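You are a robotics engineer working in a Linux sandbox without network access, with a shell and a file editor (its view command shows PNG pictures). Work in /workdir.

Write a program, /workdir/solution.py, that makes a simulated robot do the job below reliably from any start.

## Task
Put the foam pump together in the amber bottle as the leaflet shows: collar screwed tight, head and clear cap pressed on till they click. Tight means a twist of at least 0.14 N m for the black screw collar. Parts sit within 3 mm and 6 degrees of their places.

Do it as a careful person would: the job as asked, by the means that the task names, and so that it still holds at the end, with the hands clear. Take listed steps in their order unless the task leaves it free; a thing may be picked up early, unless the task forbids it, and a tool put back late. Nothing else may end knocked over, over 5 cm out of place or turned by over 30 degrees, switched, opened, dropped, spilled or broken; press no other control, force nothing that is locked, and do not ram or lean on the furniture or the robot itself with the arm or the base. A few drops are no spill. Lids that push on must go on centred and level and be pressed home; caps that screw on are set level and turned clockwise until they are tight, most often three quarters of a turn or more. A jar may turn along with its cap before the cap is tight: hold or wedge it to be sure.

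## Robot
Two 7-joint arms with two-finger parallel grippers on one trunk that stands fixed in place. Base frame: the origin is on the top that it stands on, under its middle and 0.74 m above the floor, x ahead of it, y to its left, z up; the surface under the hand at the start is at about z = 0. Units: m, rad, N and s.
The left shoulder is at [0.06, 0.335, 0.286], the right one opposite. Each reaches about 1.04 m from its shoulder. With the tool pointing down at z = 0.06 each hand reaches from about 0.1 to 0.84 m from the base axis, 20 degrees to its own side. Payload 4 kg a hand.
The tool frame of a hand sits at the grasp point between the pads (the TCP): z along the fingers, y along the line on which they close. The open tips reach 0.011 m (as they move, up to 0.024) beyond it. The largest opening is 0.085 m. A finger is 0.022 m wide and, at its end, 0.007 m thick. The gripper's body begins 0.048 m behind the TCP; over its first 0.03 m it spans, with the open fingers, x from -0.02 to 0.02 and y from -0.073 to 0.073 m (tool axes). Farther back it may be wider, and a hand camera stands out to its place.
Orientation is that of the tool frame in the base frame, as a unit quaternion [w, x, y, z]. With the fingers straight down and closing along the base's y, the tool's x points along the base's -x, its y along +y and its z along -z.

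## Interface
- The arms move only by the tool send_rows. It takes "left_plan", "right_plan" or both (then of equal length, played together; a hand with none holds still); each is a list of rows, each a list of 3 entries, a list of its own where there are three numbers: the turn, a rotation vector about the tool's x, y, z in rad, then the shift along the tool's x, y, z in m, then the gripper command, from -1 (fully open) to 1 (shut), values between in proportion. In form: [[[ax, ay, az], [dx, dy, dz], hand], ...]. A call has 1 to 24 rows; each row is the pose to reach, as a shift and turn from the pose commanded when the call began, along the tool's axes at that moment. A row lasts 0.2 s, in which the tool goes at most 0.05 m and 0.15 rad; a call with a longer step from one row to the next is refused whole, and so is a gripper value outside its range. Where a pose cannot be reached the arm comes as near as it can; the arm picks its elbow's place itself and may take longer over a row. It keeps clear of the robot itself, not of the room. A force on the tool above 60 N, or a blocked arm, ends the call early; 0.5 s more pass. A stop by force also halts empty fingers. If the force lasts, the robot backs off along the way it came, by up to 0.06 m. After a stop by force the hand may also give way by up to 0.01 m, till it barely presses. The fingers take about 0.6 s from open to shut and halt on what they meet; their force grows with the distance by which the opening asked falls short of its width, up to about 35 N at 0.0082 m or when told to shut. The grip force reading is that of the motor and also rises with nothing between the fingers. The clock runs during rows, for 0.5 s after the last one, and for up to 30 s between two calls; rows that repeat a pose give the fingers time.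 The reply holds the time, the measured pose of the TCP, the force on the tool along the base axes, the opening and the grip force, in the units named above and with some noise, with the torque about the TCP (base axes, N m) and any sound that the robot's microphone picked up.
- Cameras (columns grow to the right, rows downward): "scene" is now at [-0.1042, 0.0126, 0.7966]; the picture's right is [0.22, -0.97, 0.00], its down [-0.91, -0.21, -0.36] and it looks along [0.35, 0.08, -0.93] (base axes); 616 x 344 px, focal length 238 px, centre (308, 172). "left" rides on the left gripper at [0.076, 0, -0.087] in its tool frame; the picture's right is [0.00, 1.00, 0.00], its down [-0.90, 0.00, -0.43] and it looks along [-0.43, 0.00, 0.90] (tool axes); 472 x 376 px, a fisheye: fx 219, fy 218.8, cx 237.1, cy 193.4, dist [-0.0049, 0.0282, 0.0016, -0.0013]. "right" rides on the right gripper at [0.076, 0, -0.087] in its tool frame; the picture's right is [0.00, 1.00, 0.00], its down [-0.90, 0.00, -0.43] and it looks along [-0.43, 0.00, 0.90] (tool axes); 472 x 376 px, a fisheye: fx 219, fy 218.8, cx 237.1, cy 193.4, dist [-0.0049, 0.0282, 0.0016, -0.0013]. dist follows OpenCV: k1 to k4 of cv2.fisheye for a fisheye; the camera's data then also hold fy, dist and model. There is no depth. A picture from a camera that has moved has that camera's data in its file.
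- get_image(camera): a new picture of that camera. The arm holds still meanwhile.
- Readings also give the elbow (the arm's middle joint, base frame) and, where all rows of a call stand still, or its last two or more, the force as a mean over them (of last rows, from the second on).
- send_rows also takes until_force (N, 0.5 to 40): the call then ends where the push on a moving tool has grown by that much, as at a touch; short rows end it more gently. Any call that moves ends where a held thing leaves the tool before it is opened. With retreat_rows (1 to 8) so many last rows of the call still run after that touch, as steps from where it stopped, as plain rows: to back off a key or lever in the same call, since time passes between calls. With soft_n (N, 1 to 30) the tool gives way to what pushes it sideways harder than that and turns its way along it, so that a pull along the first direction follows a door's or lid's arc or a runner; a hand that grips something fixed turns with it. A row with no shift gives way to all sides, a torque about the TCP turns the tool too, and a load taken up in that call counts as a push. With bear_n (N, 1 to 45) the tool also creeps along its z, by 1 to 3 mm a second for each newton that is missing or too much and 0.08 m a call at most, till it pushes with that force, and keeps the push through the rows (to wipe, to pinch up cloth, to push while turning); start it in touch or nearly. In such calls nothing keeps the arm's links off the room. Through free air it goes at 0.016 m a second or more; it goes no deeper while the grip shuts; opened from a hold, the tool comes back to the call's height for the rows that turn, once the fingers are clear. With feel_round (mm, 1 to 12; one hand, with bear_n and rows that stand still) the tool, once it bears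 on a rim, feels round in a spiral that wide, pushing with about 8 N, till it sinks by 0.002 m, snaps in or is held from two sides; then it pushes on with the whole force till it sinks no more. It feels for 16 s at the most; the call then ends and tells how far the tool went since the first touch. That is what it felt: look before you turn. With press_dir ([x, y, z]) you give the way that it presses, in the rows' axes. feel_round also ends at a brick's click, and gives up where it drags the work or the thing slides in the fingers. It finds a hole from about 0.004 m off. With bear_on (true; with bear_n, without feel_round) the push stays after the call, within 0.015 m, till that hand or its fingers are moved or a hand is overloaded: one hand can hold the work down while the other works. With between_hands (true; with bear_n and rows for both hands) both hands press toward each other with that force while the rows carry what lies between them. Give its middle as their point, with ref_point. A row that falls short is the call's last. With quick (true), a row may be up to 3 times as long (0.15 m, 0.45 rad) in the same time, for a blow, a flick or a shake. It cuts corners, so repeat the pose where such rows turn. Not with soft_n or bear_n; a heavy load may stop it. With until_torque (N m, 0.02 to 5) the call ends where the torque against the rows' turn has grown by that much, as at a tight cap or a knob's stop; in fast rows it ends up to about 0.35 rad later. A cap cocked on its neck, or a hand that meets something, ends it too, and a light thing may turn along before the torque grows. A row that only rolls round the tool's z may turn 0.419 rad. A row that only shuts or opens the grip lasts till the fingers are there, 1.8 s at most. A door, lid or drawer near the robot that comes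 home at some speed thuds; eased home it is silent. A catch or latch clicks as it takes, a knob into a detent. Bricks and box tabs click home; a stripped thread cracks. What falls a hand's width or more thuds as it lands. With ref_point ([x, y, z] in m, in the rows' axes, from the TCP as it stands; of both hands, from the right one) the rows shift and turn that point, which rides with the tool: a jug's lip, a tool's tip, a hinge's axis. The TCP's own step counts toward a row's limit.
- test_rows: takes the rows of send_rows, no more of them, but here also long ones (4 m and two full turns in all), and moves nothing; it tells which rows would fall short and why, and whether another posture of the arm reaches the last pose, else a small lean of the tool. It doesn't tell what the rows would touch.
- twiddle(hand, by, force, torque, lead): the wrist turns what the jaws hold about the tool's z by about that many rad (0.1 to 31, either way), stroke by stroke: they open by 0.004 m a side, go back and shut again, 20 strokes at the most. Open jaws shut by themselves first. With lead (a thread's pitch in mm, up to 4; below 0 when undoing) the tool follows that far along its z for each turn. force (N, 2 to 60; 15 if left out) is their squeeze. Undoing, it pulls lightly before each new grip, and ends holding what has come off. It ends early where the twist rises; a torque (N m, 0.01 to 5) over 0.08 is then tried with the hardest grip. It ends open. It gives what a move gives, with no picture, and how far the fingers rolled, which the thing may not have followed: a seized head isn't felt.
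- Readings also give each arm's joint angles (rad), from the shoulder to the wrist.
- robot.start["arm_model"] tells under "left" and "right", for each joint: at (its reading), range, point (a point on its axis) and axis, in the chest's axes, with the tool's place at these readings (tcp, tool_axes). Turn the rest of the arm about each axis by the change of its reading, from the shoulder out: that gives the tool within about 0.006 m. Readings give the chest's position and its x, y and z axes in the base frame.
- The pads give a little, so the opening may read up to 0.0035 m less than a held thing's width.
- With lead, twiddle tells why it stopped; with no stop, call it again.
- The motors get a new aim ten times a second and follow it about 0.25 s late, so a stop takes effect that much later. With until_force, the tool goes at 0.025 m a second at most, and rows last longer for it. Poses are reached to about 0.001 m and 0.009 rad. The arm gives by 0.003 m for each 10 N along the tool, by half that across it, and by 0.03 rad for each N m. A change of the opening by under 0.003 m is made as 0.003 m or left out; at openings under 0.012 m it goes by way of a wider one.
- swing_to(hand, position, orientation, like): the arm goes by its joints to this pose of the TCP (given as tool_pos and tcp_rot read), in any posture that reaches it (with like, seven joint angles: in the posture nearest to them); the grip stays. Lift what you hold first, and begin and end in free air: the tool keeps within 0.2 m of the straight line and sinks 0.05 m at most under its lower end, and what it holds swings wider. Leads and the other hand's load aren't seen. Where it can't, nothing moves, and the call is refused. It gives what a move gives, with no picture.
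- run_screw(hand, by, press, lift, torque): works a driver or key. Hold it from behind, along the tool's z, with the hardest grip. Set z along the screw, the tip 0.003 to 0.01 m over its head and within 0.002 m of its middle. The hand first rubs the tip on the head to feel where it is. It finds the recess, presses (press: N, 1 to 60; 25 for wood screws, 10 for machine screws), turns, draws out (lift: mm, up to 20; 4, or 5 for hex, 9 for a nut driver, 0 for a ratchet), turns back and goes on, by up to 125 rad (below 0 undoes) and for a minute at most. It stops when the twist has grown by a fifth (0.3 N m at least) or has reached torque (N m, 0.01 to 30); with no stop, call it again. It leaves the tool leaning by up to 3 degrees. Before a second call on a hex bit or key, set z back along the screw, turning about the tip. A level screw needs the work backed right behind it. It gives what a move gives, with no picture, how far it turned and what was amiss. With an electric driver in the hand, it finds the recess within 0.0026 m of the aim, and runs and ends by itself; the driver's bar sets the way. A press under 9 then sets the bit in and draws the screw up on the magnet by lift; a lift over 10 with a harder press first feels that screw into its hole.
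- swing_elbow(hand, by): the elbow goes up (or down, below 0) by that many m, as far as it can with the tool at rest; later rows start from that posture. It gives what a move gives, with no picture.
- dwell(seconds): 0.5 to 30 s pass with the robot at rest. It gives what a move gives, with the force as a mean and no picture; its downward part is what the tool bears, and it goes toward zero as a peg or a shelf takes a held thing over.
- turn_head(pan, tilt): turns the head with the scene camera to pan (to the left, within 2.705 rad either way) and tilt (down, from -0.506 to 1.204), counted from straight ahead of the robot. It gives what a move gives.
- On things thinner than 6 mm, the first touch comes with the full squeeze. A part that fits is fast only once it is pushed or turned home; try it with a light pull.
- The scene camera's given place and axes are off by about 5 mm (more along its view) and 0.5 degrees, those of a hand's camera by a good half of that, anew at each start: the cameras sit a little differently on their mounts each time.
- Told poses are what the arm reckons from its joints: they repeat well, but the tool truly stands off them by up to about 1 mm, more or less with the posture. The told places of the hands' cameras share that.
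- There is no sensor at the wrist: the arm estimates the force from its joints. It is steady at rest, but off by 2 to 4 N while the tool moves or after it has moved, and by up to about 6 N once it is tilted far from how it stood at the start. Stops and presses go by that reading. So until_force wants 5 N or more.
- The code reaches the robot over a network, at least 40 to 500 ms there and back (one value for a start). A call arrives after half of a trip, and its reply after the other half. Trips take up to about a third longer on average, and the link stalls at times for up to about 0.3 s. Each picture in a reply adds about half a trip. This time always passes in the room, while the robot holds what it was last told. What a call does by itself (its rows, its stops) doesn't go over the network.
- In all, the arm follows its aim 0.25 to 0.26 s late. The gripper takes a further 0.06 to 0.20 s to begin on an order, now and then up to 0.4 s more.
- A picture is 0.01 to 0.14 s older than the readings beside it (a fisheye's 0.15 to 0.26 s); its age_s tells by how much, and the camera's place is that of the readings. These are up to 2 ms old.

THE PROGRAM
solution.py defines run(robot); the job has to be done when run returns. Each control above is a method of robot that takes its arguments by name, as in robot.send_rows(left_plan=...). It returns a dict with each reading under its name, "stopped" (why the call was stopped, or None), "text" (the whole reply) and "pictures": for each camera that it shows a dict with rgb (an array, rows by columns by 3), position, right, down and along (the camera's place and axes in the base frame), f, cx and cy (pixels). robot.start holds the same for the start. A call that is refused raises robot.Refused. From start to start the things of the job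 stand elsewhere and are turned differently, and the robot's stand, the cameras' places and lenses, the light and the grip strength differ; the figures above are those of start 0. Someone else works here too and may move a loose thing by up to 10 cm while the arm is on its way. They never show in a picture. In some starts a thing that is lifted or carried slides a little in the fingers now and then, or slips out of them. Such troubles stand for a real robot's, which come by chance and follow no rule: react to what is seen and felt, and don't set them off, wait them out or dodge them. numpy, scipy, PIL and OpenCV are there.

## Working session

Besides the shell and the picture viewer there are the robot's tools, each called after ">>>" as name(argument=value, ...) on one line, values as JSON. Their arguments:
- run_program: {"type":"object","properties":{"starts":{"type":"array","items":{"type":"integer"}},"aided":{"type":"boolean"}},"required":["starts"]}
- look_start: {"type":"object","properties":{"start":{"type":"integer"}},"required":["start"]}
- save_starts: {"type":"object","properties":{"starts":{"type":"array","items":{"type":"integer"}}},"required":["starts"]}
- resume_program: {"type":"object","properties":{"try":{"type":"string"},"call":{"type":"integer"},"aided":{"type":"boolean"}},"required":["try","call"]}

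Start 0 reads:
t: 0.0
left_tool_pos: [0.434, 0.1508, 0.2933]
left_tcp_rot: [0.0, -0.001, 1.0, 0.0]
left_contact_force: [0.1, 0.0, 0.0]
left_wrist_torque: [0.02, -0.02, 0.02]
left_grip_width: 0.0851
left_grasp_force: 0.0
left_joint angles: [-0.044, 0.347, -0.677, 1.566, 0.222, 1.309, 2.48]
left_elbow: [0.1991, 0.3429, 0.683]
right_tool_pos: [0.4881, -0.2392, 0.2998]
right_tcp_rot: [0.001, 0.0, 1.0, 0.0]
right_contact_force: [-0.1, 0.1, 0.2]
right_wrist_torque: [-0.01, -0.01, 0.01]
right_grip_width: 0.0851
right_grasp_force: 0.1
right_joint angles: [-0.412, 0.482, -0.972, 1.473, 0.4, 1.396, 2.566]
right_elbow: [0.231, -0.4131, 0.6611]
chest position: [-0.0001, -0.0, 0.2858]
chest axes: [[1.0, 0.0004, 0.0], [-0.0004, 1.0, 0.0], [0.0, 0.0, 1.0]]
head pan, tilt: [0.223, 1.201]
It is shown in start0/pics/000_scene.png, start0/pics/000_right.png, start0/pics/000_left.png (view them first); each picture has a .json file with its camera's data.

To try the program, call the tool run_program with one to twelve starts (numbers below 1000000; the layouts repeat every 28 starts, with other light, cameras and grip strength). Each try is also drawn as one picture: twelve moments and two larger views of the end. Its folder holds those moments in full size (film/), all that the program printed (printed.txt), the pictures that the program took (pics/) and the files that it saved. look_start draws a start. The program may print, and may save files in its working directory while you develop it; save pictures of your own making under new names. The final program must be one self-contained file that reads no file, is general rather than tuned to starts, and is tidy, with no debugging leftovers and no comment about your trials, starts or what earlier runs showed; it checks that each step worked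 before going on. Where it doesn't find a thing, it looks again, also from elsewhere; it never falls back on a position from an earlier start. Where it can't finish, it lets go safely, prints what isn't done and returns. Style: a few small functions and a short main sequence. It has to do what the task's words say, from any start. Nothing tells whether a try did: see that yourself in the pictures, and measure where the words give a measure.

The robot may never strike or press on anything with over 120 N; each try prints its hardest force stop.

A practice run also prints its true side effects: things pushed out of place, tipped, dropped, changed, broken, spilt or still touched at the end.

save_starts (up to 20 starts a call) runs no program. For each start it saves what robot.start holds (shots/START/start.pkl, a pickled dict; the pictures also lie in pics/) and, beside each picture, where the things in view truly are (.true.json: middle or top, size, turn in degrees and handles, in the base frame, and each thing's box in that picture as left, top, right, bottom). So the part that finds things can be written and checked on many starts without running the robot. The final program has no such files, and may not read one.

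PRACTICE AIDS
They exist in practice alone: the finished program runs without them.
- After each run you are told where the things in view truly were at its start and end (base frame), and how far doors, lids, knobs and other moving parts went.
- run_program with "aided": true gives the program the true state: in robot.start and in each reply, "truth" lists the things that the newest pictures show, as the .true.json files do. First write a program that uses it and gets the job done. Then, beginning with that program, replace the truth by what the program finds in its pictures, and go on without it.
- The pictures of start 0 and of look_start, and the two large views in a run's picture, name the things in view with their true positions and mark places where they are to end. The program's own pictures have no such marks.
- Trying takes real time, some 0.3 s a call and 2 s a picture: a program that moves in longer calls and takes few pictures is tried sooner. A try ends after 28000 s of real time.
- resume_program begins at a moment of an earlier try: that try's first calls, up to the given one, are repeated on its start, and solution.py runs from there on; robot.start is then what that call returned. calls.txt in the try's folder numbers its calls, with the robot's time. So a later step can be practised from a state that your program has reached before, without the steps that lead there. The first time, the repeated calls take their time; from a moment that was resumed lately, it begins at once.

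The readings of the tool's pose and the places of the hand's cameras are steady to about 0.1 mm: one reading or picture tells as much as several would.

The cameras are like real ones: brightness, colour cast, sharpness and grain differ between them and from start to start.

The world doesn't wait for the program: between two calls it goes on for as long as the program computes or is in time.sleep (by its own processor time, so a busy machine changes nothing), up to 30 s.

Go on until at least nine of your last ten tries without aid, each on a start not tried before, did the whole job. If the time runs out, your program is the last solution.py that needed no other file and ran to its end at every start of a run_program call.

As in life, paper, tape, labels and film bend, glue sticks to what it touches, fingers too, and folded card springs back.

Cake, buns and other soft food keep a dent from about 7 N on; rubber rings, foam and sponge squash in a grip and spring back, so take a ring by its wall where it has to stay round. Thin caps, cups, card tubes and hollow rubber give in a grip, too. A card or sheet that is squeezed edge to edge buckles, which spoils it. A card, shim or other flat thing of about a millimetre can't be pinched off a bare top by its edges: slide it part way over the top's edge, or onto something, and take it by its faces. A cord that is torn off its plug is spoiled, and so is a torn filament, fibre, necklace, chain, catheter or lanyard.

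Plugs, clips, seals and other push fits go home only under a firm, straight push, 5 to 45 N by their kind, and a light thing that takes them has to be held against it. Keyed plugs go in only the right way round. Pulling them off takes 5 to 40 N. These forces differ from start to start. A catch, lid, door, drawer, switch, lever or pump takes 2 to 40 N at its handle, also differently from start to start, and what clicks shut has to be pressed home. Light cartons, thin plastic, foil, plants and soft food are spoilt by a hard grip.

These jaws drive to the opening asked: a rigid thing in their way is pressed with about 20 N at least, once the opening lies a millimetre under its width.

```bash
cd /workdir; ls -laR . | head -50; nproc; free -g; python3 -c "import cv2, numpy, scipy; print(cv2.__version__, numpy.__version__, scipy.__version__)"
```

```text
.:
total 16
drwxr-xr-x  4 agent agent 4096 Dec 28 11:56 .
drwxr-xr-x 22 root  root  4096 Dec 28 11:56 ..
drwxr-xr-x  2 agent agent 4096 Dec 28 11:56 pics
drwxr-xr-x  3 agent agent 4096 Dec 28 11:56 start0

./pics:
total 8
drwxr-xr-x 2 agent agent 4096 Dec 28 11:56 .
drwxr-xr-x 4 agent agent 4096 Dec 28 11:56 ..

./start0:
total 12
drwxr-xr-x 3 agent agent 4096 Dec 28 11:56 .
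drwxr-xr-x 4 agent agent 4096 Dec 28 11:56 ..
drwxr-xr-x 2 agent agent 4096 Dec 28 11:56 pics

./start0/pics:
total 756
drwxr-xr-x 2 agent agent   4096 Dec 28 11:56 .
drwxr-xr-x 3 agent agent   4096 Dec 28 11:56 ..
-rw-r--r-- 1 agent agent    269 Jan  1  1970 000_left.json
-rw-r--r-- 1 agent agent 274168 Jan  1  1970 000_left.png
-rw-r--r-- 1 agent agent    274 Jan  1  1970 000_right.json
-rw-r--r-- 1 agent agent 205085 Jan  1  1970 000_right.png
-rw-r--r-- 1 agent agent    196 Jan  1  1970 000_scene.json
-rw-r--r-- 1 agent agent 267166 Jan  1  1970 000_scene.png
2
               total        used        free      shared  buff/cache   available
Mem:               3           0           3           0           0           3
Swap:              0           0           0
4.12.0 2.3.5 1.16.1
```

View /workdir/start0/pics/000_scene.png

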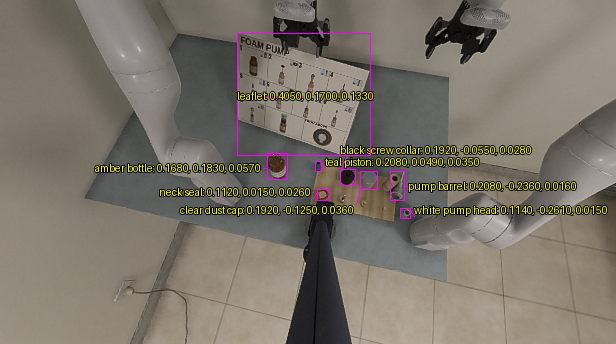

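View /workdir/start0/pics/000_right.png

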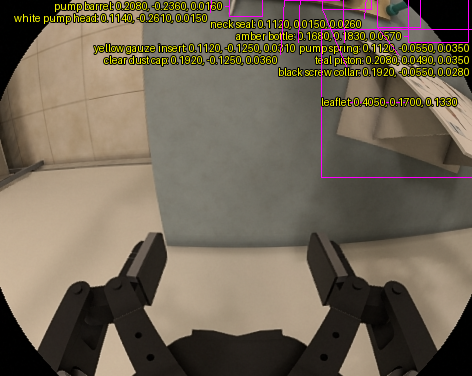

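View /workdir/start0/pics/000_left.png

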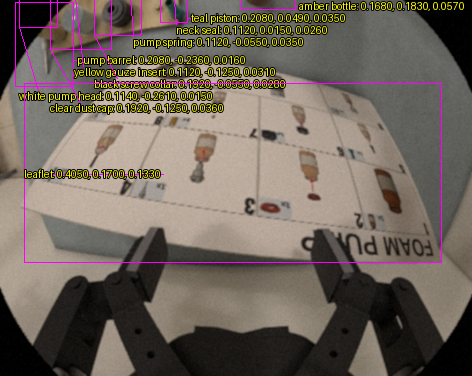

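>>> save_starts(starts=[0,1,2,3,4,5,6,7,8,9,10,11,12,13,14,15,16,17,18,19])

```text
shots/0: start.pkl, pics/000_scene.true.json, pics/000_right.true.json, pics/000_left.true.json
shots/1: start.pkl, pics/000_scene.true.json, pics/000_right.true.json, pics/000_left.true.json
shots/2: start.pkl, pics/000_scene.true.json, pics/000_right.true.json, pics/000_left.true.json
shots/3: start.pkl, pics/000_scene.true.json, pics/000_right.true.json, pics/000_left.true.json
shots/4: start.pkl, pics/000_scene.true.json, pics/000_right.true.json, pics/000_left.true.json
shots/5: start.pkl, pics/000_scene.true.json, pics/000_right.true.json, pics/000_left.true.json
shots/6: start.pkl, pics/000_scene.true.json, pics/000_right.true.json, pics/000_left.true.json
shots/7: start.pkl, pics/000_scene.true.json, pics/000_right.true.json, pics/000_left.true.json
shots/8: start.pkl, pics/000_scene.true.json, pics/000_right.true.json, pics/000_left.true.json
shots/9: start.pkl, pics/000_scene.true.json, pics/000_right.true.json, pics/000_left.true.json
shots/10: start.pkl, pics/000_scene.true.json, pics/000_right.true.json, pics/000_left.true.json
shots/11: start.pkl, pics/000_scene.true.json, pics/000_right.true.json, pics/000_left.true.json
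shots/12: start.pkl, pics/000_scene.true.json, pics/000_right.true.json, pics/000_left.true.json
shots/13: start.pkl, pics/000_scene.true.json, pics/000_right.true.json, pics/000_left.true.json
shots/14: start.pkl, pics/000_scene.true.json, pics/000_right.true.json, pics/000_left.true.json
shots/15: start.pkl, pics/000_scene.true.json, pics/000_right.true.json, pics/000_left.true.json
shots/16: start.pkl, pics/000_scene.true.json, pics/000_right.true.json, pics/000_left.true.json
shots/17: start.pkl, pics/000_scene.true.json, pics/000_right.true.json, pics/000_left.true.json
shots/18: start.pkl, pics/000_scene.true.json, pics/000_right.true.json, pics/000_left.true.json
shots/19: start.pkl, pics/000_scene.true.json, pics/000_right.true.json, pics/000_left.true.json
```

```bash
cd /workdir; cat start0/pics/*.json; echo; ls -R shots | head -40
```

```text
{"position": [0.3585, 0.1505, 0.379], "right": [-0.0012, 1.0, 0.001], "down": [0.9027, 0.0006, 0.4302], "along": [0.4302, 0.0014, -0.9027], "f": 219.0, "cx": 237.1, "cy": 193.4, "fy": 218.8, "dist": [-0.0049, 0.0282, 0.0016, -0.0013], "model": "fisheye", "age_s": 0.19}{"position": [0.4111, -0.2392, 0.3865], "right": [-0.0005, 1.0, 0.0012], "down": [0.9021, -0.0001, 0.4316], "along": [0.4316, 0.0013, -0.9021], "f": 219.0, "cx": 237.1, "cy": 193.4, "fy": 218.8, "dist": [-0.0049, 0.0282, 0.0016, -0.0013], "model": "fisheye", "age_s": 0.223}{"position": [-0.1042, 0.0126, 0.7966], "right": [0.2223, -0.975, 0.0], "down": [-0.9087, -0.2072, -0.3624], "along": [0.3533, 0.0805, -0.932], "f": 238.3, "cx": 308.0, "cy": 172.0, "age_s": 0.04}
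shots:
0
1
10
11
12
13
14
15
16
17
18
19
2
3
4
5
6
7
8
9

shots/0:
pics
start.pkl

shots/0/pics:
000_left.json
000_left.png
000_left.true.json
000_right.json
000_right.png
000_right.true.json
000_scene.json
000_scene.png
000_scene.true.json

shots/1:
pics
start.pkl
```

>>> save_starts(starts=[20,21,22,23,24,25,26,27])

```text
shots/20: start.pkl, pics/000_scene.true.json, pics/000_right.true.json, pics/000_left.true.json
shots/21: start.pkl, pics/000_scene.true.json, pics/000_right.true.json, pics/000_left.true.json
shots/22: start.pkl, pics/000_scene.true.json, pics/000_right.true.json, pics/000_left.true.json
shots/23: start.pkl, pics/000_scene.true.json, pics/000_right.true.json, pics/000_left.true.json
shots/24: start.pkl, pics/000_scene.true.json, pics/000_right.true.json, pics/000_left.true.json
shots/25: start.pkl, pics/000_scene.true.json, pics/000_right.true.json, pics/000_left.true.json
shots/26: start.pkl, pics/000_scene.true.json, pics/000_right.true.json, pics/000_left.true.json
shots/27: start.pkl, pics/000_scene.true.json, pics/000_right.true.json, pics/000_left.true.json
```

```bash
cd /workdir; cat shots/0/pics/000_scene.true.json; echo; python3 -c "
import pickle
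d=pickle.load(open('shots/0/start.pkl','rb'))
for k,v in d.items():
    if k=='pictures':
        for c,p in v.items(): print(c,{a:(b.shape if a=='rgb' else b) for a,b in p.items()})
    else: print(k,':',v)
"
```

```text
{"time_s": 0.0, "things": [{"name": "amber bottle", "centre": [0.168, 0.183, 0.057], "size": [0.056, 0.056, 0.113], "yaw": -71.0, "tilt": 0, "foot_top_z": [0.0, 0.113], "box": [267, 153, 287, 179]}, {"name": "neck seal", "centre": [0.112, 0.015, 0.026], "size": [0.04, 0.04, 0.009], "yaw": -90.0, "tilt": 0, "foot_top_z": [0.021, 0.03], "box": [317, 189, 329, 200]}, {"name": "pump barrel", "centre": [0.208, -0.236, 0.016], "size": [0.039, 0.039, 0.118], "yaw": -108.0, "tilt": 76, "foot_top_z": [-0.021, 0.053], "box": [390, 171, 404, 200]}, {"name": "pump spring", "centre": [0.112, -0.055, 0.035], "size": [0.01, 0.01, 0.052], "yaw": -90.0, "tilt": 0, "foot_top_z": [0.009, 0.061]}, {"name": "teal piston", "centre": [0.208, 0.049, 0.035], "size": [0.022, 0.022, 0.052], "yaw": 17.0, "tilt": 0, "foot_top_z": [0.009, 0.061], "box": [315, 161, 321, 171]}, {"name": "yellow gauze insert", "centre": [0.112, -0.125, 0.031], "size": [0.009, 0.009, 0.02], "yaw": -90.0, "tilt": 0, "foot_top_z": [0.021, 0.041]}, {"name": "black screw collar", "centre": [0.192, -0.055, 0.028], "size": [0.048, 0.048, 0.037], "yaw": -90.0, "tilt": 0, "foot_top_z": [0.009, 0.046], "box": [340, 169, 355, 185]}, {"name": "white pump head", "centre": [0.114, -0.261, 0.015], "size": [0.024, 0.031, 0.03], "yaw": -71.0, "tilt": 180, "foot_top_z": [0.0, 0.03], "box": [400, 208, 410, 218]}, {"name": "clear dust cap", "centre": [0.192, -0.125, 0.036], "size": [0.047, 0.047, 0.053], "yaw": -90.0, "tilt": 0, "foot_top_z": [0.009, 0.062], "box": [360, 171, 377, 189]}, {"name": "leaflet", "centre": [0.405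, 0.17, 0.133], "size": [0.42, 0.193, 0.265], "yaw": -99.0, "tilt": 0, "foot_top_z": [0.0, 0.265], "box": [237, 33, 370, 155]}]}
stopped : None
text : t: 0.0
left_tool_pos: [0.434, 0.1508, 0.2933]
left_tcp_rot: [0.0, -0.001, 1.0, 0.0]
left_contact_force: [0.1, 0.0, 0.0]
left_wrist_torque: [0.02, -0.02, 0.02]
left_grip_width: 0.0851
left_grasp_force: 0.0
left_joint angles: [-0.044, 0.347, -0.677, 1.566, 0.222, 1.309, 2.48]
left_elbow: [0.1991, 0.3429, 0.683]
right_tool_pos: [0.4881, -0.2392, 0.2998]
right_tcp_rot: [0.001, 0.0, 1.0, 0.0]
right_contact_force: [-0.1, 0.1, 0.2]
right_wrist_torque: [-0.01, -0.01, 0.01]
right_grip_width: 0.0851
right_grasp_force: 0.1
right_joint angles: [-0.412, 0.482, -0.972, 1.473, 0.4, 1.396, 2.566]
right_elbow: [0.231, -0.4131, 0.6611]
chest position: [-0.0001, -0.0, 0.2858]
chest axes: [[1.0, 0.0004, 0.0], [-0.0004, 1.0, 0.0], [0.0, 0.0, 1.0]]
head pan, tilt: [0.223, 1.201]
t : 0.0
left_tool_pos : [0.434, 0.1508, 0.2933]
left_tcp_rot : [0.0, -0.001, 1.0, 0.0]
left_contact_force : [0.1, 0.0, 0.0]
left_wrist_torque : [0.02, -0.02, 0.02]
left_grip_width : 0.0851
left_grasp_force : 0.0
left_joint angles : [-0.044, 0.347, -0.677, 1.566, 0.222, 1.309, 2.48]
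left_elbow : [0.1991, 0.3429, 0.683]
right_tool_pos : [0.4881, -0.2392, 0.2998]
right_tcp_rot : [0.001, 0.0, 1.0, 0.0]
right_contact_force : [-0.1, 0.1, 0.2]
right_wrist_torque : [-0.01, -0.01, 0.01]
right_grip_width : 0.0851
right_grasp_force : 0.1
right_joint angles : [-0.412, 0.482, -0.972, 1.473, 0.4, 1.396, 2.566]
right_elbow : [0.231, -0.4131, 0.6611]
chest position : [-0.0001, -0.0, 0.2858]
chest axes : [[1.0, 0.0004, 0.0], [-0.0004, 1.0, 0.0], [0.0, 0.0, 1.0]]
head pan, tilt : [0.223, 1.201]
scene {'position': array([-0.1042,  0.0126,  0.7966]), 'right': array([ 0.2223, -0.975 ,  0.    ]), 'down': array([-0.9087, -0.2072, -0.3624]), 'along': array([ 0.3533,  0.0805, -0.932 ]), 'f': 238.3, 'cx': 308.0, 'cy': 172.0, 'age_s': 0.04, 'rgb': (344, 616, 3)}
right {'position': array([ 0.4111, -0.2392,  0.3865]), 'right': array([-5.0e-04,  1.0e+00,  1.2e-03]), 'down': array([ 9.021e-01, -1.000e-04,  4.316e-01]), 'along': array([ 0.4316,  0.0013, -0.9021]), 'f': 219.0, 'cx': 237.1, 'cy': 193.4, 'fy': 218.8, 'dist': array([-0.0049,  0.0282,  0.0016, -0.0013]), 'model': 'fisheye', 'age_s': 0.223, 'rgb': (376, 472, 3)}
left {'position': array([0.3585, 0.1505, 0.379 ]), 'right': array([-0.0012,  1.    ,  0.001 ]), 'down': array([9.027e-01, 6.000e-04, 4.302e-01]), 'along': array([ 0.4302,  0.0014, -0.9027]), 'f': 219.0, 'cx': 237.1, 'cy': 193.4, 'fy': 218.8, 'dist': array([-0.0049,  0.0282,  0.0016, -0.0013]), 'model': 'fisheye', 'age_s': 0.19, 'rgb': (376, 472, 3)}
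arm_model : {'left': {'at': [-0.04416, 0.34662, -0.67736, 1.56486, 0.22166, 1.30917, 2.47924], 'range': [[-3.05433, 3.05433], [-2.19911, 2.19911], [-3.05433, 3.05433], [0.03491, 2.53073], [-3.05433, 3.05433], [-2.04204, 2.04204], [-3.05433, 3.05433]], 'point': [[0.06, 0.33, -0.1283], [0.0598, 0.3354, 0.0], [0.1309, 0.3449, 0.1979], [0.1987, 0.3429, 0.3971], [0.354, 0.214, 0.3445], [0.4346, 0.151, 0.317], [0.4343, 0.1508, 0.1496]], 'axis': [[0.0, 0.0, -1.0], [-0.0442, 0.999, 0.0], [0.3393, 0.015, 0.9405], [0.5545, 0.8045, -0.2129], [0.7618, -0.5937, -0.2592], [0.6146, 0.7889, -0.0007], [-0.0008, -0.0002, -1.0]], 'slides': [False, False, False, False, False, False, False], 'tcp': [0.4342, 0.1508, 0.0075], 'tool_axes': [[-1.0, -0.0005, 0.0008], [-0.0005, 1.0, -0.0002], [-0.0008, -0.0002, -1.0]]}, 'right': {'at': [-0.41103, 0.48154, -0.97162, 1.47288, 0.39933, 1.39574, 2.56546], 'range': [[-3.05433, 3.05433], [-2.19911, 2.19911], [-3.05433, 3.05433], [0.03491, 2.53073], [-3.05433, 3.05433], [-2.04204, 2.04204], [-3.05433, 3.05433]], 'point': [[0.06, -0.33, -0.1283], [0.0579, -0.3349, 0.0], [0.1446, -0.3797, 0.1865], [0.2311, -0.4135, 0.3754], [0.4004, -0.2965, 0.3417], [0.4878, -0.2395, 0.3233], [0.4879, -0.2394, 0.1559]], 'axis': [[0.0, 0.0, 1.0], [0.3996, 0.9167, 0.0], [-0.4246, 0.1851, -0.8863], [-0.4455, 0.8095, 0.3825], [-0.8259, -0.5365, 0.1734], [-0.5448, 0.8386, -0.0005], [-0.001, 0.0, 1.0]], 'slides': [False, False, False, False, False, False, False], 'tcp': [0.488, -0.2394, 0.0138], 'tool_axes': [[-1.0, 0.0001, -0.001], [0.0001, 1.0, 0.0], [0.001, 0.0, -1.0]]}}
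```

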